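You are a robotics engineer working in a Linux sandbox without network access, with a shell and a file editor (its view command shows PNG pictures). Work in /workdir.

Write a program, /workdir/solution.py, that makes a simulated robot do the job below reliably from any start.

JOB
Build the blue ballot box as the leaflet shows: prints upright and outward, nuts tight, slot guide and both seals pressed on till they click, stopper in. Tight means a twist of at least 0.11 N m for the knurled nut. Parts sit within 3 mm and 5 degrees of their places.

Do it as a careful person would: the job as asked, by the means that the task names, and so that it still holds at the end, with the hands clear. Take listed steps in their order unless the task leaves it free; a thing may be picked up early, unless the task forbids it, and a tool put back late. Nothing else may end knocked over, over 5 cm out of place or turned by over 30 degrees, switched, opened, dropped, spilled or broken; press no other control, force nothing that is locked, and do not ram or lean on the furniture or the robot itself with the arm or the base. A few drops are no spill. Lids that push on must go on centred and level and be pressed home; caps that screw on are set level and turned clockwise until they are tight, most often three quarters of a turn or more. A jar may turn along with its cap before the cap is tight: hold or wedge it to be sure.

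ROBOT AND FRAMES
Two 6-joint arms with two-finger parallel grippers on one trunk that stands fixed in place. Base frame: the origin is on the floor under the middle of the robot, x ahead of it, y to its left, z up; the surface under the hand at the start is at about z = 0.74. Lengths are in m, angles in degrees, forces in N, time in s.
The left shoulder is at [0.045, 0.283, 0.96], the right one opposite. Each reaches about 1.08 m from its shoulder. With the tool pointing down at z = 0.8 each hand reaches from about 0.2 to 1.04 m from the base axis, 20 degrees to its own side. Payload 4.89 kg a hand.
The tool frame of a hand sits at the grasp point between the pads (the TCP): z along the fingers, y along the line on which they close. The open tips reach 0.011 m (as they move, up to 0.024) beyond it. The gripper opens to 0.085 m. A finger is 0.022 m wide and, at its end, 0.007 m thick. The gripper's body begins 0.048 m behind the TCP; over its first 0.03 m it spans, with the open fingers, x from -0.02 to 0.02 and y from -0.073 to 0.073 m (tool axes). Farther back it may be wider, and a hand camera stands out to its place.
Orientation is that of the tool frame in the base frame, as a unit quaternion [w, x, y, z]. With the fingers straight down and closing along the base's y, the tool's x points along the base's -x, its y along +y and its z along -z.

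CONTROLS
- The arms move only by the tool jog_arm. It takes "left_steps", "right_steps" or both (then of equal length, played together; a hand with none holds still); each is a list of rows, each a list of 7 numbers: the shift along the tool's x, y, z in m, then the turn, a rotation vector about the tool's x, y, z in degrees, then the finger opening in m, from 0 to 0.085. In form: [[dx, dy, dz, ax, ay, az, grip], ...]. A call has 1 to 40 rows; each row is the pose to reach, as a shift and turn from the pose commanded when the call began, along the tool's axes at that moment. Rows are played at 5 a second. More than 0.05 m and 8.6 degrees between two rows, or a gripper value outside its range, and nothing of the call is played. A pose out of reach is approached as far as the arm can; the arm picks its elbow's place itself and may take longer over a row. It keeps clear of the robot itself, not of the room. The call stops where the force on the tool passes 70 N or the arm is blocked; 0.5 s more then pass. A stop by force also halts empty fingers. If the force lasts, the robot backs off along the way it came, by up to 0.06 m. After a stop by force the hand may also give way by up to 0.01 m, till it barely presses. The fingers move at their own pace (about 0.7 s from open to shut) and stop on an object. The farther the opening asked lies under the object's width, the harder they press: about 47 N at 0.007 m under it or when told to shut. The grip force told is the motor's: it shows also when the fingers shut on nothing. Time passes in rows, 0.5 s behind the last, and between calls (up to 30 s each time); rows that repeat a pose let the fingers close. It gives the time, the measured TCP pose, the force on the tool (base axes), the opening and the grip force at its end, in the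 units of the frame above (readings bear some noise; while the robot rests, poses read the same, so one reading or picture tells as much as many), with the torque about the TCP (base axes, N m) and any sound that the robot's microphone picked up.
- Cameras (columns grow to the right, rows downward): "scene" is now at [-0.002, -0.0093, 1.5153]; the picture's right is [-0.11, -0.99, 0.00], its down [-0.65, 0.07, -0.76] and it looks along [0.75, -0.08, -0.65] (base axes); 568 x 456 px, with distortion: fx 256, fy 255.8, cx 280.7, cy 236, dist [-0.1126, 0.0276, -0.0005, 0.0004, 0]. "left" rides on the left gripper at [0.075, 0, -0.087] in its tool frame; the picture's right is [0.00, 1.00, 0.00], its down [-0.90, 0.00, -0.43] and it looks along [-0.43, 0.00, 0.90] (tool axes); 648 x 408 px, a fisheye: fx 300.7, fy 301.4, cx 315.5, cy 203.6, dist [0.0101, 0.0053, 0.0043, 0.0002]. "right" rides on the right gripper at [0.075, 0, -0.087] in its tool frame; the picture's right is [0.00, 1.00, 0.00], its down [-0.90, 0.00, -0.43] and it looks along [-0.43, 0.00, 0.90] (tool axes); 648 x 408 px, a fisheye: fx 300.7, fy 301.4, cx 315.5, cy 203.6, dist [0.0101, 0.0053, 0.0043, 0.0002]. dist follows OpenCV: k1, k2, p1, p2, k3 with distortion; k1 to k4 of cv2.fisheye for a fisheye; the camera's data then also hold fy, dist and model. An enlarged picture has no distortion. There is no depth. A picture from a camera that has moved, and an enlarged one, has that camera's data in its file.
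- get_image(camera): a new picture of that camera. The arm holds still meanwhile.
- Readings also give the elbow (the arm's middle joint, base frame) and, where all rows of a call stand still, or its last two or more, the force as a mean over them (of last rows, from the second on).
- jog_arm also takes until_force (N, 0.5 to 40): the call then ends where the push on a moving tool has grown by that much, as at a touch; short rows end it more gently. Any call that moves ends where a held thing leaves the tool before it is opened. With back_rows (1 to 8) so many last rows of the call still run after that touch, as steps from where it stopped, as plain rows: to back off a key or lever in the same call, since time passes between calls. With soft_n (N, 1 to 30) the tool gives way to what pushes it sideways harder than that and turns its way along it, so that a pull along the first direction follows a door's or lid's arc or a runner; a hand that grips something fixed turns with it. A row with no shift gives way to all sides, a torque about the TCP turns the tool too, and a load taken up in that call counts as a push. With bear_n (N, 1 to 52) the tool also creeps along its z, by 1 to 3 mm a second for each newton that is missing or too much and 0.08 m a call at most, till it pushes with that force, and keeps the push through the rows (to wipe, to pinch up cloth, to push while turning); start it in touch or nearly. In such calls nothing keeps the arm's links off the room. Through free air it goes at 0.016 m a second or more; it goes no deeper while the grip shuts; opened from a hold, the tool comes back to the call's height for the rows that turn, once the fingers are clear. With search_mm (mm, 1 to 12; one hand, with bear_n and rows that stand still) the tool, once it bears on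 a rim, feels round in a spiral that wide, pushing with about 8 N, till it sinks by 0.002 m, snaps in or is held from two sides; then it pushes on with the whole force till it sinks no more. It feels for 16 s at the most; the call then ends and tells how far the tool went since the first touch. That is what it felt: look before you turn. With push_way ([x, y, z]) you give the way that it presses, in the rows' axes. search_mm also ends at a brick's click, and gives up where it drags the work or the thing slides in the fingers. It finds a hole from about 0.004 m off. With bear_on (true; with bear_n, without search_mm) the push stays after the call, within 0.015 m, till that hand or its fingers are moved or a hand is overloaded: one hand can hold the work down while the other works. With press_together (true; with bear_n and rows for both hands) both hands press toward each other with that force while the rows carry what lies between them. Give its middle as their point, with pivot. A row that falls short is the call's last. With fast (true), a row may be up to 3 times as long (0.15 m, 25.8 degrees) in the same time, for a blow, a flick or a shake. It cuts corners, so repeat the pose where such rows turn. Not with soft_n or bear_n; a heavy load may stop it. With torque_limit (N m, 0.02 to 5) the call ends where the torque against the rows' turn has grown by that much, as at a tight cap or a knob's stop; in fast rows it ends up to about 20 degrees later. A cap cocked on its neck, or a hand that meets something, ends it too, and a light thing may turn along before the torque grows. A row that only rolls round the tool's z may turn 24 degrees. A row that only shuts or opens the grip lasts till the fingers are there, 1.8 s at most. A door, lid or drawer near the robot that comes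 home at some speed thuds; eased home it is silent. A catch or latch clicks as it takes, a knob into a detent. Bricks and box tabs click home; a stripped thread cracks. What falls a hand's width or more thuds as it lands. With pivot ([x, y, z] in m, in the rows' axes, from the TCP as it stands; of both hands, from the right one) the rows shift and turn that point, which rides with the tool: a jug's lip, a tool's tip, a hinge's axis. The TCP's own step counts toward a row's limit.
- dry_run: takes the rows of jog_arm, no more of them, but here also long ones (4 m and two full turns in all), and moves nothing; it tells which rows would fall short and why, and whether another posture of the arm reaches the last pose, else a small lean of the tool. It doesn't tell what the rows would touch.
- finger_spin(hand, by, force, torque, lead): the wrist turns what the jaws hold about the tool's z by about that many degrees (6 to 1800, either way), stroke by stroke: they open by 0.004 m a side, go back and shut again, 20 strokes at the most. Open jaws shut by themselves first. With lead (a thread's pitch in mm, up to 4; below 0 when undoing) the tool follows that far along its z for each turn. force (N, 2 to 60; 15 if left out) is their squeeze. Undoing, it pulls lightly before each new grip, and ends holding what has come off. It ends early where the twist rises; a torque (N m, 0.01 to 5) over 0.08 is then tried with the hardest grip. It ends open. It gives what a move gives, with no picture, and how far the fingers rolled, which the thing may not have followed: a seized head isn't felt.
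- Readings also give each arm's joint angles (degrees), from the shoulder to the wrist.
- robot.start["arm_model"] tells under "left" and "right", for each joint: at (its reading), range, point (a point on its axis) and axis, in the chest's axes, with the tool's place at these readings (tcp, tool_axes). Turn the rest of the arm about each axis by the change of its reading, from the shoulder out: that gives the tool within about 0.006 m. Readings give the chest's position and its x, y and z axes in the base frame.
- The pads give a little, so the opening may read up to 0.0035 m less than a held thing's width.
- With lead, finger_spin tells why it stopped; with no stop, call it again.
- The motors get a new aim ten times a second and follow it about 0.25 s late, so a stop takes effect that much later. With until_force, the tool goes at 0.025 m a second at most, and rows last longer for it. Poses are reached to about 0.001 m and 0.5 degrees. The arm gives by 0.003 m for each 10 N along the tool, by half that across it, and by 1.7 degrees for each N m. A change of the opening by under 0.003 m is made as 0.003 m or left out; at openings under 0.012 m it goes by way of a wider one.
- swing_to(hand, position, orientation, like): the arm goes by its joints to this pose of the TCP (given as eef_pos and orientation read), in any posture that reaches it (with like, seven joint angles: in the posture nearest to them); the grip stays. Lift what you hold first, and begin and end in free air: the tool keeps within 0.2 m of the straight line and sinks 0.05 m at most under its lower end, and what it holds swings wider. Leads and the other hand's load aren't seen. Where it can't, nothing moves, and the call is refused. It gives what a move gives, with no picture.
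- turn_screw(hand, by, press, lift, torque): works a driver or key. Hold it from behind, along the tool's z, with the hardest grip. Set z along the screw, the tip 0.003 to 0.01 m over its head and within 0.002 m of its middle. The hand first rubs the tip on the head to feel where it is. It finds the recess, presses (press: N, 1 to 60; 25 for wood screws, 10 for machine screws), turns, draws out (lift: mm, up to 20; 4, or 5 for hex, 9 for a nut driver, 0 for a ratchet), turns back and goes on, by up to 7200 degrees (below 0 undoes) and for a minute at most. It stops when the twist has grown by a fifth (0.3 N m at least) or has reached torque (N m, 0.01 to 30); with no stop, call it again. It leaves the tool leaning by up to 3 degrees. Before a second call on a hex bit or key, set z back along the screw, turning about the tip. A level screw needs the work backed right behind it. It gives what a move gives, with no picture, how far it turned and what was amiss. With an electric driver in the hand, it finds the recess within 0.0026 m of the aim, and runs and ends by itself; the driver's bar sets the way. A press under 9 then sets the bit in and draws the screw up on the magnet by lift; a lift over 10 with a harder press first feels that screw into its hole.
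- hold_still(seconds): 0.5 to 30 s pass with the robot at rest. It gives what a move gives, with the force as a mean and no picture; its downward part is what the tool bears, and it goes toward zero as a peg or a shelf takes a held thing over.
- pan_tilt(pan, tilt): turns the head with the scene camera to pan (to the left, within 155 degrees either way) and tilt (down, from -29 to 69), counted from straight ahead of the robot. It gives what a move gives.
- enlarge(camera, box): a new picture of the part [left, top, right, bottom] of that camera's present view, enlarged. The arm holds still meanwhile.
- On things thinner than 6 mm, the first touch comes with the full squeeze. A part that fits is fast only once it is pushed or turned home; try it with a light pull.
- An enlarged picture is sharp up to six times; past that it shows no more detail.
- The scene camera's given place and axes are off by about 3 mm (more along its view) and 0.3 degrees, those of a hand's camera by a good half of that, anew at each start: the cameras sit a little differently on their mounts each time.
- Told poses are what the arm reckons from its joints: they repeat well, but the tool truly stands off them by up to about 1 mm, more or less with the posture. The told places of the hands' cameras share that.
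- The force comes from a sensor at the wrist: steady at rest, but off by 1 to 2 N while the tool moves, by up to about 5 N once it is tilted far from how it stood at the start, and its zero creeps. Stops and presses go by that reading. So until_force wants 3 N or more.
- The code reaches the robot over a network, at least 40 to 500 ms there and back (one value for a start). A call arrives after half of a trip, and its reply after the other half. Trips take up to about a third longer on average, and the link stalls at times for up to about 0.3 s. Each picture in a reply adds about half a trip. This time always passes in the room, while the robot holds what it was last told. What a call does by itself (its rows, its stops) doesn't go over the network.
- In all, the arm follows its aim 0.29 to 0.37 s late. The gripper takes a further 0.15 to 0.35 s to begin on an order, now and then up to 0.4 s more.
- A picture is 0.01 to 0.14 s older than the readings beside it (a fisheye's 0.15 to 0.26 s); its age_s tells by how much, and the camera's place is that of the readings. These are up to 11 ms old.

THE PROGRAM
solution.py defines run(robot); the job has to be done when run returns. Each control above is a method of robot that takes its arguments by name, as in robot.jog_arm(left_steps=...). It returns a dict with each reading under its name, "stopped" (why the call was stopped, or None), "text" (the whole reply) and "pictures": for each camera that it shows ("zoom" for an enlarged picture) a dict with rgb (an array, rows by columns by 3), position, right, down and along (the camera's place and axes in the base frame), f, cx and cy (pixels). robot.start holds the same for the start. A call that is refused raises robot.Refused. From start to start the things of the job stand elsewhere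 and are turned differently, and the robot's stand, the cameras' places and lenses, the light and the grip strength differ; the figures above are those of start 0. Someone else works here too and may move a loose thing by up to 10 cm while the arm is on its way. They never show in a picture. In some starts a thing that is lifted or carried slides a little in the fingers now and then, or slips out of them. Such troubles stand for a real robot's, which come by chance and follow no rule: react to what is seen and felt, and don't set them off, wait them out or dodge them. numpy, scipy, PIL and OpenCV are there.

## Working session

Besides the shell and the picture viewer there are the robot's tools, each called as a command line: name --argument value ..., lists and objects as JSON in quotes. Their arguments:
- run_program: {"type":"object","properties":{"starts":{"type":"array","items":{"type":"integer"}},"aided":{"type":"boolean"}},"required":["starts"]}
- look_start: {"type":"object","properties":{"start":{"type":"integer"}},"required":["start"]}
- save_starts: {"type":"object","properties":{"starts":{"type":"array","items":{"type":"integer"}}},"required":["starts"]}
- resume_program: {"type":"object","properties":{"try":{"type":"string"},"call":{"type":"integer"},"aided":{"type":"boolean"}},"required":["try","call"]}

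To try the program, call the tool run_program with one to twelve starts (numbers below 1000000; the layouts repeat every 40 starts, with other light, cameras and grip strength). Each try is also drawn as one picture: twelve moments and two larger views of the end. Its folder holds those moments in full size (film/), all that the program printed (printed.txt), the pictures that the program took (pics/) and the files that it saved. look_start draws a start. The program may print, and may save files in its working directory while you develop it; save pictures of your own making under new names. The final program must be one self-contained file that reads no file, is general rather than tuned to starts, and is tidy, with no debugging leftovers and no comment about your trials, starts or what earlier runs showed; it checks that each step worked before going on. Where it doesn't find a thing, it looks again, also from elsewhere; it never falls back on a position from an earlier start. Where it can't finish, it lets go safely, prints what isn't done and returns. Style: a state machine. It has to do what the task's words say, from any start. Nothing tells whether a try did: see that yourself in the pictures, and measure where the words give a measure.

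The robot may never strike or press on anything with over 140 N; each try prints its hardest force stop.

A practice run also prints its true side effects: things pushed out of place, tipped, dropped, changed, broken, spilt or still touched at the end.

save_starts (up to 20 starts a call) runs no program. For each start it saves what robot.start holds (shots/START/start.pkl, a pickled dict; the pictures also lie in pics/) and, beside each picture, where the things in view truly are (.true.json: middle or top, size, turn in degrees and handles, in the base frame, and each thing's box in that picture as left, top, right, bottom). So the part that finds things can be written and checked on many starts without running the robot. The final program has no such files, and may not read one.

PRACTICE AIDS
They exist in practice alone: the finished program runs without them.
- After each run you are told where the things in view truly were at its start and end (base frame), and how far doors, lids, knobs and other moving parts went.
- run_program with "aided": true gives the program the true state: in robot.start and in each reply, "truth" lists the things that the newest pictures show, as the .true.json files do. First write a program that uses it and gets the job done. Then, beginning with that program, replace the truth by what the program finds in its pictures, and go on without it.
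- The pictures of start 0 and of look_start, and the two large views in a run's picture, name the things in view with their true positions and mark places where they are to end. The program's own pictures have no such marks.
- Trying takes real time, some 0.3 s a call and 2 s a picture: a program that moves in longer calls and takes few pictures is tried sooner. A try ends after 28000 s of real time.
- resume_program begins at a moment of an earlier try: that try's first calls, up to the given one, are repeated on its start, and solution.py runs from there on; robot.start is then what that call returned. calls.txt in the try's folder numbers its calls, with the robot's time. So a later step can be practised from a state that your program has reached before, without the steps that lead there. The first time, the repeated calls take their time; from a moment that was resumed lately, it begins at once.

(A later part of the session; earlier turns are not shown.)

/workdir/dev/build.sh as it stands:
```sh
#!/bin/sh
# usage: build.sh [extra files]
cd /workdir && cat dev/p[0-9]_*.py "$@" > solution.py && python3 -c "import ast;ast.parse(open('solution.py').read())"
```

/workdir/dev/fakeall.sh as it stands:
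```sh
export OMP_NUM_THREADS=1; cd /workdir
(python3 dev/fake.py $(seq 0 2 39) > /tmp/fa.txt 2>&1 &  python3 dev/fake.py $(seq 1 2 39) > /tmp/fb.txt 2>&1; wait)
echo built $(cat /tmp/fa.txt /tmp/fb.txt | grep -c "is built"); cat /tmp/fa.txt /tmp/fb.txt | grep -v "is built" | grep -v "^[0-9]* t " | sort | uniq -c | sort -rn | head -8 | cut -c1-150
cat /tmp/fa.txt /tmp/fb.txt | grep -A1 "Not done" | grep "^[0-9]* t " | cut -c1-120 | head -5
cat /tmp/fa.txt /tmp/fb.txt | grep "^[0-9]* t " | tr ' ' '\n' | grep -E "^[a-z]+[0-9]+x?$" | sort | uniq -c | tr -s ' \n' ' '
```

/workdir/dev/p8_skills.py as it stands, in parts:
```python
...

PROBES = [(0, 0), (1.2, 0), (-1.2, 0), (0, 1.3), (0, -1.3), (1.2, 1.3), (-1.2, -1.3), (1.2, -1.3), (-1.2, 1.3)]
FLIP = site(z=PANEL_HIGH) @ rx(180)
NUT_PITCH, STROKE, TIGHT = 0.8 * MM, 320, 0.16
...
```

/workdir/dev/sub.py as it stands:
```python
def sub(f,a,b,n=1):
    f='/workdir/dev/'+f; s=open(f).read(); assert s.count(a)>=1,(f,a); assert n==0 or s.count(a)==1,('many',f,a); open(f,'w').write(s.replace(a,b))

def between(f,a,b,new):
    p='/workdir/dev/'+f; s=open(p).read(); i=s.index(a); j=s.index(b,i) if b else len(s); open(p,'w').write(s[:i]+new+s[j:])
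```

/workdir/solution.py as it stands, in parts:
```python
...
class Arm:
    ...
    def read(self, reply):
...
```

resume_program --try "063_start6069" --call 160

```text
start 6069: the program ran to its end; ended at 1027 s after 231 calls; force stops 0; side effects: none; picture: runs/064_start6069/film.png
truly, at the start (base frame, m): ballot box base middle [0.876, -0.065, 0.816], turned -175.0 degrees; corner post middle [0.647, 0.221, 0.805], turned -72.0 degrees; corner post middle [0.664, 0.167, 0.805], turned -72.0 degrees; corner post middle [0.68, 0.114, 0.805], turned -72.0 degrees; corner post middle [0.697, 0.061, 0.805], turned -72.0 degrees; window panel middle [0.834, 0.201, 0.803], turned -111.0 degrees; window panel middle [0.868, 0.189, 0.803], turned -111.0 degrees; printed panel middle [0.901, 0.176, 0.803], turned -111.0 degrees; printed panel middle [0.935, 0.163, 0.803], turned -111.0 degrees; ballot box top plate middle [0.896, -0.447, 0.76], turned -87.0 degrees; slot stopper middle [0.713, -0.335, 0.754], turned 163.0 degrees; slot guide middle [0.667, -0.129, 0.749], turned 23.0 degrees; knurled nut middle [0.635, -0.366, 0.747], turned -90.0 degrees; red seal middle [0.741, -0.194, 0.748], turned 16.0 degrees; knurled nut middle [0.812, -0.293, 0.747], turned -95.0 degrees; red seal middle [0.755, -0.682, 0.748], turned -51.0 degrees
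truly, at the end (base frame, m): ballot box base middle [0.761, -0.089, 0.816], turned 168.0 degrees; corner post middle [0.835, -0.171, 0.805], turned -98.0 degrees; corner post middle [0.687, -0.007, 0.805], turned -102.0 degrees; corner post middle [0.659, -0.134, 0.805], turned -102.0 degrees; corner post middle [0.862, -0.045, 0.805], turned 163.0 degrees; window panel middle [0.848, -0.108, 0.805], turned 78.0 degrees; window panel middle [0.674, -0.07, 0.805], turned -102.0 degrees; printed panel middle [0.746, -0.152, 0.805], turned -12.0 degrees; printed panel middle [0.774, -0.026, 0.805], turned 168.0 degrees; ballot box top plate middle [0.896, -0.447, 0.76], turned -87.0 degrees; slot stopper middle [0.713, -0.335, 0.754], turned 163.0 degrees; slot guide middle [0.908, -0.64, 0.749], turned -23.0 degrees; knurled nut middle [0.635, -0.366, 0.747], turned -90.0 degrees; red seal middle [0.741, -0.194, 0.748], turned 16.0 degrees; knurled nut middle [0.812, -0.293, 0.747], turned -95.0 degrees; red seal middle [0.755, -0.682, 0.748], turned -51.0 degrees
 125  429.5 base was 0.7595 -0.0893 0.7400 yaw -10.80 lean 0.00
PANELS: test drop
 352 1026.7 end wall 1152 cpu 197
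```

```bash
cd /workdir && cp solution.py /tmp/t064.py; cp bak/clean_c17.py solution.py; cut -c1-150 runs/064_start6069/trace.txt | grep -v "== RACK"
```

```text
 123  426.8   calibrate -> right 0.92 [-0.6 -0.5  1.2] [-0.1 -0.1  0.1]
 125  429.5   calibrate -> left 0.97 [-1.3  0.3 -2.9] [-0. -0.  0.]
 125  429.5 base was 0.7595 -0.0893 0.7400 yaw -10.80 lean 0.00
 125  429.5 == RECOVER wall 336 cpu 0
 127  433.6   find_again window
 133  443.8 == PANELS wall 348 cpu 2
 133  443.8   stand_by right window at 0.8457 -0.1018 0.7516 yaw 81.06 lean 5.38 tilt 5 spare 14
 136  452.2    see v5 window [0.44] [-0.2 -0.1 -0.2] [-0.1  0.3 -0.1]
 138  458.9   pinch -> gap 0.0036
 142  469.6    see v6 other [0.83, 0.83] [ 4.7 -0.3  0. ] [-0.1 -0.  -1.2]
 144  474.6    see v7 other [0.65, 0.65] [ 1.1 -0.2  0. ] [0.1 0.4 0.4]
 146  479.9    see v8 other [0.83] [ 1.6 -1.  -0.3] [ 0.1 -0.  -0.4]
 146  479.9    see v8 other [0.53, 0.77] [ 0.4  1.3 -6.7] [-1.   0.2 -0. ]
 148  484.8    see v9 other [0.64, 0.64] [ 0.1 -0.   0. ] [-0. -0.  0.]
 150  487.2    see v10 other [0.82] [ 1.5 -1.  -0.2] [ 0.1 -0.  -0.4]
 150  487.2    see v10 other [0.81, 0.81] [ 0.   0.2 -0.2] [-0.3  0.1 -0. ]
 151  492.2   settle -> [-0.3 -0.2  0.2] [ 0.2 -0.2  0.1]
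 152  495.1      ! right row 11 (right hand): touch [-0.5 -0.4  0.8] z 0.9777 gap 0.0028
 158  503.5   settle -> [-0.6 -0.2 -0.2] [-0.3  0.   0.1]
 159  506.6      ! right row 12 (right hand): touch [-0.3  1.1 -0.7] z 0.9772 gap 0.0028
 165  515.0   settle -> [-0.4  0.3 -0.1] [0.2 0.5 0.2]
 168  526.5      ! right row 6 (right hand): touch [ 0.5 -0.2  0.7] z 0.8705 gap 0.0028
 168  526.5   insert -> [0.5 0.6 0.8] [ 0.   0.3 -0.2]
 171  530.4    see v11 window [] [-0.1  1.1 -0. ] [ 0.5 -0.3 -0.1]
 171  530.4   slide rack [0. 0. 0.] [ 0.  0. 20.]
 172  535.5   stand_by left rack at 0.8852 0.1819 0.7400 yaw -111.21 lean 0.00 tilt 15 spare 14
 175  540.9    see v12 rack [0.68, 0.67] [ 0.4 -0.6 -0.1] [-0.1  0.  -0. ]
 177  549.3   pinch -> gap 0.0200
 181  555.9    see v13 rack [0.77, 0.68] [-0.4 -0.3  0.1] [-0.   0.   0.1]
 181  555.9   slide -> [-0.4 -0.6  0. ] [ 0.   0.  -0.1]
 181  555.9 == PANELS wall 491 cpu 18
 181  555.9   stand_by left window at 0.8668 0.1818 0.7480 yaw -91.28 lean 0.00 tilt 40 spare 14
 184  564.6    see v14 window [0.9] [-0.4 -0.   0.1] [ 0.  -0.   0.2]
 186  571.5   pinch -> gap 0.0028
 190  581.1    see v15 other [0.97] [-0.5 -0.3  1.4] [-0.  -0.1  0.5]
 190  581.1   present -> 0.0010 0.7112 0.0497 0.9206 yaw -89.37 lean 0.11
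 192  586.1    see v16 other [0.96] [ 1.1  0.  -0. ] [ 0.  -0.3  0. ]
 194  591.5   pinch -> gap 0.0028
 199  600.7    see v17 other [0.7, 0.69] [ 0.1 -1.   0.2] [-0.   0.  -0.3]
 200  600.7    see v18 other [0.86] [-0.1  0.  -0. ] [-0.  -0.  -0.2]
 202  608.8    see v19 other [0.82] [1.7 0.4 0.3] [0.  0.  0.2]
 202  608.8    see v19 other [0.77, 0.76] [-0.2 -1.   0.6] [ 0.1 -0.   0. ]
 204  615.7   settle -> [ 0.3 -0.  -0.3] [ 0.1 -0.1  0.1]
 207  626.5      ! right row 6 (right hand): touch [-0.3 -0.3  0.8] z 0.8638 gap 0.0028
 207  626.5   insert -> [0.8 0.4 2.2] [ 0.1 -0.2  0.1]
 210  630.4    see v20 window [0.53] [ 0.3  0.2 -0.2] [0.1 0.2 0.2]
 210  630.4 == PANELS wall 587 cpu 28
 210  630.4   stand_by left printed at 0.9028 0.1810 0.7480 yaw -91.28 lean 0.00 tilt 40 spare 14
 213  637.4    see v21 printed [] [-0.7  0.2  0.1] [ 0.1 -0.1  0. ]
 215  643.6   pinch -> gap 0.0028
 219  652.0    see v22 other [0.98] [-0.7 -0.3  1. ] [-0.   0.2  0.2]
 219  652.0   present -> 0.0120 0.7093 0.0495 0.9206 yaw -89.55 lean 0.38
 221  656.8    see v23 other [0.8, 0.91] [ 0.8  0.  -0. ] [-0.   0.8  0.1]
 223  662.9   pinch -> gap 0.0032
 228  673.3    see v24 other [0.75, 0.73] [0.7 2.3 0.3] [0.1 0.  0.3]
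 229  673.3    see v25 other [0.94] [-0.1 -0.4  0. ] [ 0.4 -0.1 -0. ]
 231  681.5    see v26 other [0.78] [-0.9 -1.5  0. ] [ 0. -0. -0.]
 231  681.5    see v26 other [0.84, 0.84] [-1.   0.2 -2.2] [ 0.   0.2 -0. ]
 233  686.3    see v27 other [0.95] [ 0.  0. -0.] [-0.1  0.  -0.1]
 235  688.7    see v28 other [0.78] [-1.1 -1.7  0.1] [ 0.  -0.  -0.1]
 235  688.7    see v28 other [0.77, 0.77] [ 0.4 -0.1  0.7] [-0. -0.  0.]
 241  705.7 TROUBLE test drop | insert < fit < fit_next < step
 241  705.7 == RECOVER wall 686 cpu 40
 243  711.8   find_again printed
 258  755.8   hunt printed [ 0.7557 -0.1187]
 261  794.0    see v35 nut [0.7, 0.74] [-0.8 -1.2  0. ] [0. 0. 0.]
 261  794.0    see v35 seal [] [ 0.3 -0.7  0. ] [ 0. -0.  0.]
 261  794.0    fallen printed ['v35'] hints 1 0.69 0.7562 -0.1203 0.7529 yaw -11.78 lean 10.88 cpu 13.8
 261  794.0   inspect printed 0.7562 -0.1203 0.7529 yaw -11.78 lean 10.88
 267  819.8    fallen printed ['v36', 'v37', 'v38'] hints 2 0.25 0.7551 -0.1201 0.7516 yaw -11.74 lean 10.92 cpu 16.2
 267  819.8   inspect -> 0.7551 -0.1201 0.7516 yaw -11.74 lean 10.92
 267  819.8   hunt -> 0.7551 -0.1201 0.7516 yaw -11.74 lean 10.92
 267  819.8 == PANELS wall 896 cpu 179
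 273  848.5   stand_by right printed at 0.7551 -0.1201 0.7516 yaw -11.74 lean 10.92 tilt 10 spare 14
 276  856.3    see v42 printed [] [ 0.1  0.4 -0. ] [-0.2  0.1 -0. ]
 278  862.7   pinch -> gap 0.0028
 281  868.3    see v43 other [0.75, 0.75] [0.  0.1 0.2] [ 0.1 -0.   0. ]
 282  868.3    see v44 other [0.94] [ 0.   0.1 -0. ] [-0.1  0.  -0.1]
 284  877.8    see v45 other [0.79] [-1.2 -1.6  0.2] [ 0. -0. -0.]
 284  877.8    see v45 other [0.78, 0.78] [ 1.1 -0.2 -1.1] [ 0.1  0.4 -0. ]
 286  884.2   settle -> [-0.4  0.3 -0.1] [-0.2  0.2 -0.2]
 287  886.8      ! right row 9 (right hand): touch [-0.2 -0.6  0.7] z 0.9731 gap 0.0028
 293  895.4   settle -> [ 0.2  0.2 -0.2] [-0.2  0.3 -0.1]
 294  897.8      ! right row 8 (right hand): touch [-0.2 -0.2  0.6] z 0.9731 gap 0.0028
 297  902.3   settle -> [-0.1  0.3  0.3] [ 0.4  0.4 -0.1]
 298  904.8      ! right row 9 (right hand): touch [-0.9 -0.8  0.7] z 0.9733 gap 0.0028
 300  907.9   settle -> [-0.4 -0.3  0.4] [-0.2  0.2  0.4]
 301  910.6      ! right row 10 (right hand): touch [-1.1 -0.8  2. ] z 0.9729 gap 0.0028
 307  919.1   settle -> [ 0.8 -0.6  0.6] [-0.2  0.2 -0.1]
 308  922.1      ! right row 11 (right hand): touch [-1.5 -0.8  0.3] z 0.9704 gap 0.0028
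 311  926.4   settle -> [0.2 0.4 0.1] [ 0.4  0.1 -0.1]
 312  929.1      ! right row 9 (right hand): touch [-0.7 -0.2  1.4] z 0.9729 gap 0.0028
 315  933.6   settle -> [ 0.3  0.  -0.1] [-0.2  0.3 -0.1]
 318  944.7      ! right row 6 (right hand): touch [-0.2 -0.8  1.3] z 0.8634 gap 0.0028
 318  944.7   insert -> [-2.5 -0.8  0.3] [-0.   0.5 -0.1]
 321  948.5    see v46 printed [0.99] [-1.7 -0.1  0.3] [ 0.4 -0.1 -0.2]
 321  948.5 == PANELS wall 1048 cpu 187
 321  948.5   stand_by left printed at 0.9388 0.1802 0.7480 yaw -91.28 lean 0.00 tilt 40 spare 14
 324  955.0    see v47 printed [0.96] [-0.8  0.   0. ] [ 0.  -0.1  0. ]
 326  961.6   pinch -> gap 0.0028
 331  973.3    see v48 other [0.95] [ 0.2 -0.5  0.9] [-0.1  0.3 -0.1]
 331  973.3   present -> 0.0122 0.7094 0.0493 0.9211 yaw -90.30 lean 0.50
 333  978.2    see v49 other [0.96] [ 0.9 -0.  -0. ] [ 0.  -0.2  0.1]
 335  983.7   pinch -> gap 0.0028
 340  995.2    see v50 other [0.73, 0.75] [-1.9 -1.2  0.3] [ 0.   0.  -0.2]
 341  995.2    see v51 other [] [ 0.1  0.3 -0. ] [-0.1  0.  -0.1]
 343 1003.0    see v52 other [0.74] [ 0.6 -0.6 -0.1] [ 0.  -0.  -0.1]
 343 1003.0    see v52 other [0.84, 0.84] [-0.4  0.1 -0.9] [-0. -0.  0.]
 346 1011.7   settle -> [ 0.4 -0.3  0.6] [-0.3 -0.3  0. ]
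 349 1022.8      ! right row 6 (right hand): touch [-0.2 -0.4  1.4] z 0.8645 gap 0.0028
 349 1022.8   insert -> [ 0.2 -0.1  0.8] [-0.2 -0.2  0. ]
 352 1026.7    see v53 printed [] [-0.2 -0.1 -0.1] [-0.  -0.2  0.2]
 352 1026.7 == PANELS wall 1152 cpu 197
 352 1026.7 end wall 1152 cpu 197
```

```bash
cd /workdir && export OMP_NUM_THREADS=1 && cat > /tmp/ed.py <<'E'
exec(open('/workdir/dev/sub.py').read())
sub('p8_skills.py', '''(1.2, -1.3), (-1.2, 1.3)]
''', '''(1.2, -1.3), (-1.2, 1.3),
          (2.4, 0), (-2.4, 0), (0, 2.6), (0, -2.6)]
''')
E
python3 /tmp/ed.py; sh dev/fakeall.sh; dev/build.sh; echo; awk 'length>130' solution.py; cp solution.py bak/clean_c18.py && mkdir -p bak/c18 && cp dev/p[0-9]_*.py bak/c18/; python3 -c "import ast;ast.parse(open('solution.py').read())"
```

```text
built 40
 1 guide30 2 nut15 19 nut20 12 nut30 8 post20 2 post30 1 printed50 8 rack15 6 seal20 3 seal30 1 stopper30 1 stopper45 4 top12 1 top20 1 top24 
```

run_program --starts '[7000,7001,7002,7003,7004,7005,7006,7007,7036,7037,7038,7039]'

```text
start 7000: the program ran to its end; ended at 1543 s after 612 calls; force stops 0; side effects: none; picture: runs/065_start7000/film.png
truly, at the start (base frame, m): ballot box base middle [0.918, -0.116, 0.816], turned -83.0 degrees; corner post middle [0.698, 0.254, 0.805], turned -79.0 degrees; corner post middle [0.709, 0.199, 0.805], turned -79.0 degrees; corner post middle [0.719, 0.144, 0.805], turned -79.0 degrees; corner post middle [0.73, 0.089, 0.805], turned -79.0 degrees; window panel middle [0.865, 0.16, 0.803], turned -83.0 degrees; window panel middle [0.901, 0.164, 0.803], turned -83.0 degrees; printed panel middle [0.936, 0.168, 0.803], turned -83.0 degrees; printed panel middle [0.972, 0.172, 0.803], turned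 -83.0 degrees; ballot box top plate middle [0.971, -0.367, 0.76], turned 89.0 degrees; slot stopper middle [0.945, -0.511, 0.754], turned 1.0 degrees; slot guide middle [0.798, -0.396, 0.749], turned -167.0 degrees; knurled nut middle [0.768, -0.021, 0.747], turned -22.0 degrees; red seal middle [0.724, -0.271, 0.748], turned 46.0 degrees; knurled nut middle [0.838, -0.272, 0.747], turned 56.0 degrees; red seal middle [0.846, -0.533, 0.748], turned -142.0 degrees
truly, at the end (base frame, m): ballot box base middle [0.797, -0.129, 0.816], turned -83.0 degrees; corner post middle [0.85, -0.031, 0.805], turned -82.0 degrees; corner post middle [0.745, -0.226, 0.805], turned -82.0 degrees; corner post middle [0.873, -0.21, 0.805], turned -84.0 degrees; corner post middle [0.721, -0.047, 0.805], turned -83.0 degrees; window panel middle [0.785, -0.039, 0.805], turned -172.0 degrees; window panel middle [0.809, -0.218, 0.805], turned -172.0 degrees; printed panel middle [0.862, -0.12, 0.805], turned 98.0 degrees; printed panel middle [0.733, -0.136, 0.805], turned -83.0 degrees; ballot box top plate middle [0.797, -0.128, 0.88], turned -82.0 degrees; slot stopper middle [0.766, -0.132, 0.88], turned 98.0 degrees; slot guide middle [0.765, -0.133, 0.867], turned -82.0 degrees; knurled nut middle [0.85, -0.031, 0.871], turned -35.0 degrees; red seal middle [0.721, -0.048, 0.89], turned -3.0 degrees; knurled nut middle [0.744, -0.226, 0.871], turned -52.0 degrees; red seal middle [0.873, -0.209, 0.89], turned -134.0 degrees
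NUTS: the nut has left the fingers
The ballot box is built.

start 7001: the program ran to its end; ended at 1293 s after 542 calls; force stops 0; side effects: none; picture: runs/065_start7001/film.png
truly, at the start (base frame, m): ballot box base middle [0.879, -0.181, 0.816], turned 65.0 degrees; corner post middle [0.723, 0.221, 0.805], turned -81.0 degrees; corner post middle [0.732, 0.166, 0.805], turned -81.0 degrees; corner post middle [0.741, 0.111, 0.805], turned -81.0 degrees; corner post middle [0.749, 0.056, 0.805], turned -81.0 degrees; window panel middle [0.846, 0.06, 0.803], turned -91.0 degrees; window panel middle [0.882, 0.06, 0.803], turned -91.0 degrees; printed panel middle [0.918, 0.059, 0.803], turned -91.0 degrees; printed panel middle [0.954, 0.059, 0.803], turned -91.0 degrees; ballot box top plate middle [0.977, -0.485, 0.76], turned -75.0 degrees; slot stopper middle [0.71, -0.667, 0.754], turned 71.0 degrees; slot guide middle [0.782, -0.423, 0.749], turned 180.0 degrees; knurled nut middle [0.705, -0.142, 0.747], turned -156.0 degrees; red seal middle [0.717, -0.271, 0.748], turned 67.0 degrees; knurled nut middle [0.714, -0.488, 0.747], turned 47.0 degrees; red seal middle [0.886, -0.674, 0.748], turned 69.0 degrees
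truly, at the end (base frame, m): ballot box base middle [0.819, -0.2, 0.816], turned 89.0 degrees; corner post middle [0.884, -0.11, 0.805], turned -90.0 degrees; corner post middle [0.753, -0.288, 0.805], turned -90.0 degrees; corner post middle [0.883, -0.29, 0.805], turned -93.0 degrees; corner post middle [0.755, -0.109, 0.805], turned -91.0 degrees; window panel middle [0.82, -0.109, 0.805], turned 180.0 degrees; window panel middle [0.818, -0.289, 0.805], turned 179.0 degrees; printed panel middle [0.884, -0.2, 0.805], turned 89.0 degrees; printed panel middle [0.754, -0.199, 0.805], turned -91.0 degrees; ballot box top plate middle [0.819, -0.199, 0.88], turned 90.0 degrees; slot stopper middle [0.851, -0.198, 0.88], turned -90.0 degrees; slot guide middle [0.851, -0.199, 0.867], turned -91.0 degrees; knurled nut middle [0.753, -0.289, 0.871], turned 177.0 degrees; red seal middle [0.755, -0.109, 0.89], turned 67.0 degrees; knurled nut middle [0.755, -0.109, 0.871], turned 61.0 degrees; red seal middle [0.883, -0.29, 0.89], turned 74.0 degrees
The ballot box is built.

start 7002: the program ran to its end; ended at 1444 s after 561 calls; force stops 0; side effects: none; picture: runs/065_start7002/film.png
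truly, at the start (base frame, m): ballot box base middle [0.875, -0.224, 0.816], turned 118.0 degrees; corner post middle [0.767, 0.155, 0.805], turned -94.0 degrees; corner post middle [0.763, 0.099, 0.805], turned -94.0 degrees; corner post middle [0.76, 0.043, 0.805], turned -94.0 degrees; corner post middle [0.757, -0.012, 0.805], turned -94.0 degrees; window panel middle [0.839, 0.068, 0.803], turned -89.0 degrees; window panel middle [0.875, 0.069, 0.803], turned -89.0 degrees; printed panel middle [0.911, 0.069, 0.803], turned -89.0 degrees; printed panel middle [0.947, 0.07, 0.803], turned -89.0 degrees; ballot box top plate middle [1.032, -0.585, 0.76], turned -99.0 degrees; slot stopper middle [0.704, -0.468, 0.754], turned -118.0 degrees; slot guide middle [0.847, -0.481, 0.749], turned 178.0 degrees; knurled nut middle [0.874, -0.418, 0.747], turned -57.0 degrees; red seal middle [0.682, -0.659, 0.748], turned 11.0 degrees; knurled nut middle [0.737, -0.66, 0.747], turned 76.0 degrees; red seal middle [0.691, -0.566, 0.748], turned 45.0 degrees
truly, at the end (base frame, m): ballot box base middle [0.838, -0.237, 0.816], turned 113.0 degrees; corner post middle [0.863, -0.128, 0.805], turned -68.0 degrees; corner post middle [0.813, -0.345, 0.805], turned 23.0 degrees; corner post middle [0.932, -0.295, 0.805], turned -67.0 degrees; corner post middle [0.743, -0.178, 0.805], turned -67.0 degrees; window panel middle [0.803, -0.154, 0.805], turned -157.0 degrees; window panel middle [0.872, -0.32, 0.805], turned -157.0 degrees; printed panel middle [0.898, -0.212, 0.805], turned 113.0 degrees; printed panel middle [0.777, -0.261, 0.805], turned -67.0 degrees; ballot box top plate middle [0.837, -0.236, 0.88], turned -67.0 degrees; slot stopper middle [0.808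, -0.248, 0.88], turned 113.0 degrees; slot guide middle [0.807, -0.248, 0.867], turned 113.0 degrees; knurled nut middle [0.813, -0.345, 0.871], turned -144.0 degrees; red seal middle [0.933, -0.294, 0.89], turned 33.0 degrees; knurled nut middle [0.933, -0.294, 0.871], turned 94.0 degrees; red seal middle [0.743, -0.179, 0.89], turned 67.0 degrees
POSTS: the post has left the fingers
The ballot box is built.

start 7003: the program ran to its end; ended at 1548 s after 546 calls; force stops 0; side effects: none; picture: runs/065_start7003/film.png
truly, at the start (base frame, m): ballot box base middle [0.787, -0.103, 0.816], turned 21.0 degrees; corner post middle [0.701, 0.232, 0.805], turned -108.0 degrees; corner post middle [0.683, 0.179, 0.805], turned -108.0 degrees; corner post middle [0.666, 0.126, 0.805], turned -108.0 degrees; corner post middle [0.648, 0.073, 0.805], turned -108.0 degrees; window panel middle [0.827, 0.175, 0.803], turned -84.0 degrees; window panel middle [0.862, 0.179, 0.803], turned -84.0 degrees; printed panel middle [0.898, 0.183, 0.803], turned -84.0 degrees; printed panel middle [0.934, 0.187, 0.803], turned -84.0 degrees; ballot box top plate middle [0.877, -0.408, 0.76], turned -90.0 degrees; slot stopper middle [0.63, -0.451, 0.754], turned -103.0 degrees; slot guide middle [0.747, -0.305, 0.749], turned -91.0 degrees; knurled nut middle [0.656, -0.369, 0.747], turned -39.0 degrees; red seal middle [0.635, -0.284, 0.748], turned -172.0 degrees; knurled nut middle [0.61, -0.169, 0.747], turned -155.0 degrees; red seal middle [0.762, -0.394, 0.748], turned 88.0 degrees
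truly, at the end (base frame, m): ballot box base middle [0.777, -0.115, 0.816], turned 26.0 degrees; corner post middle [0.886, -0.134, 0.805], turned -153.0 degrees; corner post middle [0.667, -0.095, 0.805], turned -156.0 degrees; corner post middle [0.724, -0.213, 0.805], turned -156.0 degrees; corner post middle [0.83, -0.018, 0.805], turned -153.0 degrees; window panel middle [0.857, -0.076, 0.805], turned 116.0 degrees; window panel middle [0.696, -0.154, 0.805], turned 116.0 degrees; printed panel middle [0.805, -0.174, 0.805], turned 26.0 degrees; printed panel middle [0.749, -0.057, 0.805], turned -155.0 degrees; ballot box top plate middle [0.778, -0.115, 0.88], turned 26.0 degrees; slot stopper middle [0.793, -0.144, 0.88], turned 26.0 degrees; slot guide middle [0.792, -0.144, 0.867], turned -154.0 degrees; knurled nut middle [0.83, -0.018, 0.871], turned -83.0 degrees; red seal middle [0.83, -0.018, 0.89], turned -146.0 degrees; knurled nut middle [0.724, -0.213, 0.871], turned 128.0 degrees; red seal middle [0.724, -0.213, 0.89], turned 114.0 degrees
NUTS: the fingers missed the nut
The ballot box is built.

start 7004: the program ran to its end; ended at 1441 s after 585 calls; force stops 0; side effects: none; picture: runs/065_start7004/film.png
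truly, at the start (base frame, m): ballot box base middle [0.873, -0.125, 0.816], turned -82.0 degrees; corner post middle [0.692, 0.156, 0.805], turned -97.0 degrees; corner post middle [0.685, 0.1, 0.805], turned -97.0 degrees; corner post middle [0.678, 0.044, 0.805], turned -97.0 degrees; corner post middle [0.672, -0.011, 0.805], turned -97.0 degrees; window panel middle [0.789, 0.163, 0.803], turned -109.0 degrees; window panel middle [0.823, 0.151, 0.803], turned -109.0 degrees; printed panel middle [0.857, 0.14, 0.803], turned -109.0 degrees; printed panel middle [0.891, 0.128, 0.803], turned -109.0 degrees; ballot box top plate middle [0.991, -0.499, 0.76], turned 112.0 degrees; slot stopper middle [0.806, -0.429, 0.754], turned -66.0 degrees; slot guide middle [0.735, -0.285, 0.749], turned 8.0 degrees; knurled nut middle [0.682, -0.492, 0.747], turned 166.0 degrees; red seal middle [0.832, -0.278, 0.748], turned 150.0 degrees; knurled nut middle [0.628, -0.35, 0.747], turned 24.0 degrees; red seal middle [0.627, -0.606, 0.748], turned 108.0 degrees
truly, at the end (base frame, m): ballot box base middle [0.8, -0.148, 0.816], turned -82.0 degrees; corner post middle [0.852, -0.05, 0.805], turned -82.0 degrees; corner post middle [0.748, -0.246, 0.805], turned -81.0 degrees; corner post middle [0.876, -0.228, 0.805], turned -84.0 degrees; corner post middle [0.723, -0.068, 0.805], turned -83.0 degrees; window panel middle [0.787, -0.058, 0.805], turned -172.0 degrees; window panel middle [0.812, -0.236, 0.805], turned -172.0 degrees; printed panel middle [0.865, -0.139, 0.805], turned 98.0 degrees; printed panel middle [0.735, -0.157, 0.805], turned -82.0 degrees; ballot box top plate middle [0.799, -0.147, 0.88], turned 98.0 degrees; slot stopper middle [0.832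, -0.143, 0.88], turned 98.0 degrees; slot guide middle [0.831, -0.143, 0.867], turned 98.0 degrees; knurled nut middle [0.876, -0.228, 0.871], turned 171.0 degrees; red seal middle [0.876, -0.228, 0.89], turned 79.0 degrees; knurled nut middle [0.723, -0.068, 0.871], turned 7.0 degrees; red seal middle [0.723, -0.068, 0.89], turned 161.0 degrees
NUTS: the fingers missed the nut
The ballot box is built.

start 7005: the program ran to its end; ended at 1522 s after 577 calls; force stops 0; side effects: none; picture: runs/065_start7005/film.png
truly, at the start (base frame, m): ballot box base middle [0.803, -0.182, 0.816], turned -90.0 degrees; corner post middle [0.646, 0.18, 0.805], turned -78.0 degrees; corner post middle [0.657, 0.125, 0.805], turned -78.0 degrees; corner post middle [0.669, 0.071, 0.805], turned -78.0 degrees; corner post middle [0.68, 0.016, 0.805], turned -78.0 degrees; window panel middle [0.813, 0.032, 0.803], turned -65.0 degrees; window panel middle [0.846, 0.047, 0.803], turned -65.0 degrees; printed panel middle [0.879, 0.062, 0.803], turned -65.0 degrees; printed panel middle [0.911, 0.078, 0.803], turned -65.0 degrees; ballot box top plate middle [0.929, -0.562, 0.76], turned 91.0 degrees; slot stopper middle [0.682, -0.398, 0.754], turned 79.0 degrees; slot guide middle [0.762, -0.387, 0.749], turned 94.0 degrees; knurled nut middle [0.862, -0.347, 0.747], turned -42.0 degrees; red seal middle [0.63, -0.451, 0.748], turned -84.0 degrees; knurled nut middle [0.62, -0.069, 0.747], turned -103.0 degrees; red seal middle [0.634, -0.384, 0.748], turned -69.0 degrees
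truly, at the end (base frame, m): ballot box base middle [0.799, -0.183, 0.816], turned -89.0 degrees; corner post middle [0.862, -0.092, 0.805], turned -88.0 degrees; corner post middle [0.736, -0.275, 0.805], turned -89.0 degrees; corner post middle [0.866, -0.272, 0.805], turned -87.0 degrees; corner post middle [0.732, -0.094, 0.805], turned -90.0 degrees; window panel middle [0.797, -0.093, 0.805], turned -179.0 degrees; window panel middle [0.801, -0.274, 0.805], turned -179.0 degrees; printed panel middle [0.864, -0.181, 0.805], turned 91.0 degrees; printed panel middle [0.734, -0.185, 0.805], turned -89.0 degrees; ballot box top plate middle [0.799, -0.183, 0.88], turned -89.0 degrees; slot stopper middle [0.767, -0.183, 0.88], turned 91.0 degrees; slot guide middle [0.767, -0.184, 0.867], turned -89.0 degrees; knurled nut middle [0.862, -0.092, 0.871], turned -121.0 degrees; red seal middle [0.732, -0.094, 0.89], turned -38.0 degrees; knurled nut middle [0.736, -0.274, 0.871], turned -138.0 degrees; red seal middle [0.866, -0.272, 0.89], turned -68.0 degrees
PANELS: the window sticks on its way down
The ballot box is built.

start 7006: the program ran to its end; ended at 1353 s after 559 calls; force stops 0; side effects: none; picture: runs/065_start7006/film.png
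truly, at the start (base frame, m): ballot box base middle [0.825, -0.132, 0.816], turned 90.0 degrees; corner post middle [0.725, 0.265, 0.805], turned -107.0 degrees; corner post middle [0.709, 0.212, 0.805], turned -107.0 degrees; corner post middle [0.693, 0.158, 0.805], turned -107.0 degrees; corner post middle [0.677, 0.104, 0.805], turned -107.0 degrees; window panel middle [0.838, 0.116, 0.803], turned -66.0 degrees; window panel middle [0.871, 0.131, 0.803], turned -66.0 degrees; printed panel middle [0.903, 0.145, 0.803], turned -66.0 degrees; printed panel middle [0.936, 0.16, 0.803], turned -66.0 degrees; ballot box top plate middle [0.936, -0.393, 0.76], turned -165.0 degrees; slot stopper middle [0.785, -0.598, 0.754], turned -174.0 degrees; slot guide middle [0.684, -0.21, 0.749], turned 72.0 degrees; knurled nut middle [0.635, -0.124, 0.747], turned -161.0 degrees; red seal middle [0.678, -0.594, 0.748], turned -9.0 degrees; knurled nut middle [0.627, -0.354, 0.747], turned 106.0 degrees; red seal middle [0.68, -0.298, 0.748], turned -115.0 degrees
truly, at the end (base frame, m): ballot box base middle [0.798, -0.154, 0.816], turned 91.0 degrees; corner post middle [0.861, -0.064, 0.805], turned -90.0 degrees; corner post middle [0.733, -0.245, 0.805], turned -179.0 degrees; corner post middle [0.863, -0.244, 0.805], turned -180.0 degrees; corner post middle [0.731, -0.065, 0.805], turned -180.0 degrees; window panel middle [0.796, -0.064, 0.805], turned -180.0 degrees; window panel middle [0.798, -0.245, 0.805], turned -179.0 degrees; printed panel middle [0.862, -0.154, 0.805], turned 91.0 degrees; printed panel middle [0.732, -0.154, 0.805], turned -89.0 degrees; ballot box top plate middle [0.797, -0.154, 0.88], turned -90.0 degrees; slot stopper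 middle [0.766, -0.153, 0.88], turned -90.0 degrees; slot guide middle [0.765, -0.154, 0.867], turned 90.0 degrees; knurled nut middle [0.862, -0.064, 0.871], turned -175.0 degrees; red seal middle [0.863, -0.244, 0.89], turned 36.0 degrees; knurled nut middle [0.732, -0.065, 0.871], turned 123.0 degrees; red seal middle [0.732, -0.065, 0.89], turned -114.0 degrees
The ballot box is built.

start 7007: the program ran to its end; ended at 1332 s after 574 calls; force stops 0; side effects: none; picture: runs/065_start7007/film.png
truly, at the start (base frame, m): ballot box base middle [0.893, -0.092, 0.816], turned -85.0 degrees; corner post middle [0.696, 0.172, 0.805], turned -92.0 degrees; corner post middle [0.694, 0.116, 0.805], turned -92.0 degrees; corner post middle [0.692, 0.06, 0.805], turned -92.0 degrees; corner post middle [0.69, 0.004, 0.805], turned -92.0 degrees; window panel middle [0.811, 0.149, 0.803], turned -75.0 degrees; window panel middle [0.846, 0.159, 0.803], turned -75.0 degrees; printed panel middle [0.88, 0.168, 0.803], turned -75.0 degrees; printed panel middle [0.915, 0.178, 0.803], turned -75.0 degrees; ballot box top plate middle [0.955, -0.407, 0.76], turned 1.0 degrees; slot stopper middle [0.781, -0.455, 0.761], turned -70.0 degrees; slot guide middle [0.708, -0.156, 0.749], turned -43.0 degrees; knurled nut middle [0.691, -0.075, 0.747], turned -109.0 degrees; red seal middle [0.682, -0.526, 0.748], turned -150.0 degrees; knurled nut middle [0.734, -0.274, 0.747], turned -19.0 degrees; red seal middle [0.807, -0.357, 0.748], turned 143.0 degrees
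truly, at the end (base frame, m): ballot box base middle [0.797, -0.139, 0.816], turned -84.0 degrees; corner post middle [0.852, -0.042, 0.805], turned -84.0 degrees; corner post middle [0.742, -0.234, 0.805], turned -85.0 degrees; corner post middle [0.871, -0.221, 0.805], turned -84.0 degrees; corner post middle [0.723, -0.055, 0.805], turned -84.0 degrees; window panel middle [0.789, -0.049, 0.805], turned -174.0 degrees; window panel middle [0.807, -0.228, 0.805], turned -174.0 degrees; printed panel middle [0.861, -0.131, 0.805], turned 96.0 degrees; printed panel middle [0.732, -0.144, 0.805], turned -84.0 degrees; ballot box top plate middle [0.798, -0.139, 0.88], turned 96.0 degrees; slot stopper middle [0.83, -0.135, 0.88], turned 96.0 degrees; slot guide middle [0.829, -0.135, 0.867], turned 96.0 degrees; knurled nut middle [0.852, -0.042, 0.871], turned 150.0 degrees; red seal middle [0.723, -0.056, 0.89], turned -99.0 degrees; knurled nut middle [0.723, -0.056, 0.871], turned -121.0 degrees; red seal middle [0.871, -0.221, 0.89], turned 150.0 degrees
The ballot box is built.

start 7036: the program ran to its end; ended at 1440 s after 567 calls; force stops 0; side effects: none; picture: runs/065_start7036/film.png
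truly, at the start (base frame, m): ballot box base middle [0.781, -0.109, 0.816], turned -90.0 degrees; corner post middle [0.74, 0.27, 0.805], turned -85.0 degrees; corner post middle [0.744, 0.215, 0.805], turned -85.0 degrees; corner post middle [0.748, 0.159, 0.805], turned -85.0 degrees; corner post middle [0.753, 0.103, 0.805], turned -85.0 degrees; window panel middle [0.836, 0.137, 0.803], turned -87.0 degrees; window panel middle [0.872, 0.138, 0.803], turned -87.0 degrees; printed panel middle [0.908, 0.14, 0.803], turned -87.0 degrees; printed panel middle [0.944, 0.142, 0.803], turned -87.0 degrees; ballot box top plate middle [0.887, -0.356, 0.76], turned -87.0 degrees; slot stopper middle [0.702, -0.618, 0.749], turned 97.0 degrees; slot guide middle [0.731, -0.386, 0.749], turned -94.0 degrees; knurled nut middle [0.65, -0.573, 0.747], turned 95.0 degrees; red seal middle [0.852, -0.541, 0.748], turned -75.0 degrees; knurled nut middle [0.909, -0.174, 0.747], turned 165.0 degrees; red seal middle [0.664, -0.506, 0.748], turned -19.0 degrees
truly, at the end (base frame, m): ballot box base middle [0.779, -0.108, 0.816], turned -89.0 degrees; corner post middle [0.844, -0.018, 0.805], turned 1.0 degrees; corner post middle [0.716, -0.199, 0.805], turned -90.0 degrees; corner post middle [0.846, -0.198, 0.805], turned -88.0 degrees; corner post middle [0.714, -0.019, 0.805], turned -90.0 degrees; window panel middle [0.779, -0.018, 0.805], turned -179.0 degrees; window panel middle [0.781, -0.199, 0.805], turned -179.0 degrees; printed panel middle [0.845, -0.108, 0.805], turned 90.0 degrees; printed panel middle [0.715, -0.109, 0.805], turned -89.0 degrees; ballot box top plate middle [0.78, -0.108, 0.88], turned 90.0 degrees; slot stopper middle [0.812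, -0.108, 0.88], turned 91.0 degrees; slot guide middle [0.812, -0.108, 0.867], turned 91.0 degrees; knurled nut middle [0.845, -0.198, 0.871], turned 129.0 degrees; red seal middle [0.845, -0.198, 0.89], turned -29.0 degrees; knurled nut middle [0.713, -0.019, 0.871], turned -173.0 degrees; red seal middle [0.713, -0.019, 0.89], turned 26.0 degrees
The ballot box is built.

start 7037: the program ran to its end; ended at 1539 s after 554 calls; force stops 0; side effects: none; picture: runs/065_start7037/film.png
truly, at the start (base frame, m): ballot box base middle [0.868, -0.154, 0.816], turned 49.0 degrees; corner post middle [0.686, 0.166, 0.805], turned -95.0 degrees; corner post middle [0.681, 0.111, 0.805], turned -95.0 degrees; corner post middle [0.676, 0.055, 0.805], turned -95.0 degrees; corner post middle [0.672, -0.001, 0.805], turned -95.0 degrees; window panel middle [0.809, 0.133, 0.803], turned -101.0 degrees; window panel middle [0.844, 0.126, 0.803], turned -101.0 degrees; printed panel middle [0.88, 0.119, 0.803], turned -101.0 degrees; printed panel middle [0.915, 0.112, 0.803], turned -101.0 degrees; ballot box top plate middle [0.903, -0.487, 0.76], turned -81.0 degrees; slot stopper middle [0.755, -0.532, 0.761], turned -86.0 degrees; slot guide middle [0.673, -0.673, 0.749], turned -147.0 degrees; knurled nut middle [0.674, -0.095, 0.747], turned 79.0 degrees; red seal middle [0.823, -0.34, 0.748], turned 28.0 degrees; knurled nut middle [0.665, -0.319, 0.747], turned -88.0 degrees; red seal middle [0.693, -0.413, 0.748], turned 113.0 degrees
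truly, at the end (base frame, m): ballot box base middle [0.798, -0.187, 0.816], turned 49.0 degrees; corner post middle [0.907, -0.162, 0.805], turned -42.0 degrees; corner post middle [0.69, -0.212, 0.805], turned -41.0 degrees; corner post middle [0.788, -0.297, 0.805], turned -131.0 degrees; corner post middle [0.809, -0.077, 0.805], turned -42.0 degrees; window panel middle [0.858, -0.12, 0.805], turned 139.0 degrees; window panel middle [0.74, -0.255, 0.805], turned 139.0 degrees; printed panel middle [0.848, -0.229, 0.805], turned 49.0 degrees; printed panel middle [0.75, -0.144, 0.805], turned -131.0 degrees; ballot box top plate middle [0.798, -0.187, 0.88], turned 49.0 degrees; slot stopper middle [0.824, -0.208, 0.88], turned 49.0 degrees; slot guide middle [0.823, -0.208, 0.867], turned -131.0 degrees; knurled nut middle [0.69, -0.213, 0.871], turned 53.0 degrees; red seal middle [0.789, -0.298, 0.89], turned -31.0 degrees; knurled nut middle [0.808, -0.077, 0.871], turned -162.0 degrees; red seal middle [0.808, -0.077, 0.89], turned 162.0 degrees
The ballot box is built.

start 7038: the program ran to its end; ended at 1397 s after 594 calls; force stops 0; side effects: none; picture: runs/065_start7038/film.png
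truly, at the start (base frame, m): ballot box base middle [0.833, -0.167, 0.816], turned 176.0 degrees; corner post middle [0.641, 0.178, 0.805], turned -83.0 degrees; corner post middle [0.648, 0.122, 0.805], turned -83.0 degrees; corner post middle [0.654, 0.066, 0.805], turned -83.0 degrees; corner post middle [0.661, 0.011, 0.805], turned -83.0 degrees; window panel middle [0.791, 0.087, 0.803], turned -63.0 degrees; window panel middle [0.823, 0.104, 0.803], turned -63.0 degrees; printed panel middle [0.855, 0.12, 0.803], turned -63.0 degrees; printed panel middle [0.887, 0.136, 0.803], turned -63.0 degrees; ballot box top plate middle [0.9, -0.448, 0.76], turned -86.0 degrees; slot stopper middle [0.717, -0.674, 0.749], turned -49.0 degrees; slot guide middle [0.744, -0.442, 0.749], turned -107.0 degrees; knurled nut middle [0.693, -0.333, 0.747], turned -53.0 degrees; red seal middle [0.662, -0.602, 0.748], turned 29.0 degrees; knurled nut middle [0.663, -0.179, 0.747], turned -60.0 degrees; red seal middle [0.64, -0.336, 0.748], turned 31.0 degrees
truly, at the end (base frame, m): ballot box base middle [0.785, -0.167, 0.816], turned 166.0 degrees; corner post middle [0.713, -0.082, 0.805], turned -104.0 degrees; corner post middle [0.857, -0.252, 0.805], turned -105.0 degrees; corner post middle [0.888, -0.126, 0.805], turned -104.0 degrees; corner post middle [0.683, -0.208, 0.805], turned -103.0 degrees; window panel middle [0.698, -0.144, 0.805], turned -104.0 degrees; window panel middle [0.873, -0.188, 0.805], turned -104.0 degrees; printed panel middle [0.801, -0.103, 0.805], turned 166.0 degrees; printed panel middle [0.77, -0.23, 0.805], turned -14.0 degrees; ballot box top plate middle [0.786, -0.167, 0.88], turned -14.0 degrees; slot stopper middle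 [0.779, -0.198, 0.88], turned -13.0 degrees; slot guide middle [0.778, -0.198, 0.867], turned 167.0 degrees; knurled nut middle [0.888, -0.125, 0.871], turned -44.0 degrees; red seal middle [0.888, -0.125, 0.89], turned 60.0 degrees; knurled nut middle [0.857, -0.252, 0.871], turned -92.0 degrees; red seal middle [0.682, -0.208, 0.89], turned 62.0 degrees
The ballot box is built.

start 7039: the program ran to its end; ended at 1371 s after 564 calls; force stops 0; side effects: none; picture: runs/065_start7039/film.png
truly, at the start (base frame, m): ballot box base middle [0.85, -0.045, 0.816], turned 1.0 degrees; corner post middle [0.68, 0.27, 0.805], turned -92.0 degrees; corner post middle [0.678, 0.214, 0.805], turned -92.0 degrees; corner post middle [0.676, 0.158, 0.805], turned -92.0 degrees; corner post middle [0.674, 0.102, 0.805], turned -92.0 degrees; window panel middle [0.813, 0.183, 0.803], turned -113.0 degrees; window panel middle [0.846, 0.169, 0.803], turned -113.0 degrees; printed panel middle [0.88, 0.155, 0.803], turned -113.0 degrees; printed panel middle [0.913, 0.142, 0.803], turned -113.0 degrees; ballot box top plate middle [0.865, -0.435, 0.76], turned 93.0 degrees; slot stopper middle [0.771, -0.675, 0.754], turned -74.0 degrees; slot guide middle [0.726, -0.251, 0.749], turned 160.0 degrees; knurled nut middle [0.821, -0.197, 0.747], turned 31.0 degrees; red seal middle [0.633, -0.531, 0.748], turned 129.0 degrees; knurled nut middle [0.723, -0.369, 0.747], turned -94.0 degrees; red seal middle [0.608, -0.203, 0.748], turned 146.0 degrees
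truly, at the end (base frame, m): ballot box base middle [0.73, -0.047, 0.816], turned -4.0 degrees; corner post middle [0.816, -0.118, 0.805], turned -93.0 degrees; corner post middle [0.644, 0.023, 0.805], turned -93.0 degrees; corner post middle [0.636, -0.106, 0.805], turned -93.0 degrees; corner post middle [0.824, 0.012, 0.805], turned 176.0 degrees; window panel middle [0.82, -0.053, 0.805], turned -94.0 degrees; window panel middle [0.64, -0.042, 0.805], turned -94.0 degrees; printed panel middle [0.726, -0.112, 0.805], turned -4.0 degrees; printed panel middle [0.735, 0.018, 0.805], turned 176.0 degrees; ballot box top plate middle [0.73, -0.047, 0.88], turned 177.0 degrees; slot stopper middle [0.732, -0.015, 0.88], turned -4.0 degrees; slot guide middle [0.732, -0.015, 0.867], turned 177.0 degrees; knurled nut middle [0.815, -0.117, 0.871], turned 4.0 degrees; red seal middle [0.824, 0.012, 0.89], turned 126.0 degrees; knurled nut middle [0.644, 0.024, 0.871], turned -73.0 degrees; red seal middle [0.636, -0.106, 0.89], turned 143.0 degrees
NUTS: the fingers missed the nut
The ballot box is built.
```

```bash
cd /workdir && cmp solution.py bak/clean_c18.py && echo SAME && wc solution.py && export OMP_NUM_THREADS=1 && python3 dev/ends.py 065 && ls -la /tmp/m.png && cat dev/ends.py
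```

```text
SAME
  2496  15849 124473 solution.py
-rw-r--r-- 1 agent agent 1783354 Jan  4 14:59 /tmp/m.png
import sys,glob,cv2,numpy as np
ims=[]
for d in sorted(glob.glob('/workdir/runs/%s_*'%sys.argv[1])):
    im=cv2.imread(sorted(glob.glob(d+'/film/*.png'))[-1]); f=im.astype(int)
    m=((f[...,0]>f[...,2]*1.7+10)&(f[...,0]>f[...,1]*1.35)).astype(np.uint8)
    n,l,s,c=cv2.connectedComponentsWithStats(cv2.dilate(m,np.ones((5,5)))); k=1+s[1:,4].argmax(); x,y=map(int,c[k]); r=im.shape[1]//14
    o=cv2.resize(im[max(0,y-r+8):y+r+8,max(0,x-r):x+r],(380,380),interpolation=cv2.INTER_CUBIC); o=np.clip(o*1.6,0,255).astype(np.uint8)
    cv2.putText(o,d[-4:],(4,20),0,0.7,(0,255,255),2); ims.append(o)
while len(ims)%4: ims.append(ims[0]*0)
cv2.imwrite('/tmp/m.png',np.vstack([np.hstack(ims[i:i+4]) for i in range(0,len(ims),4)]))
```

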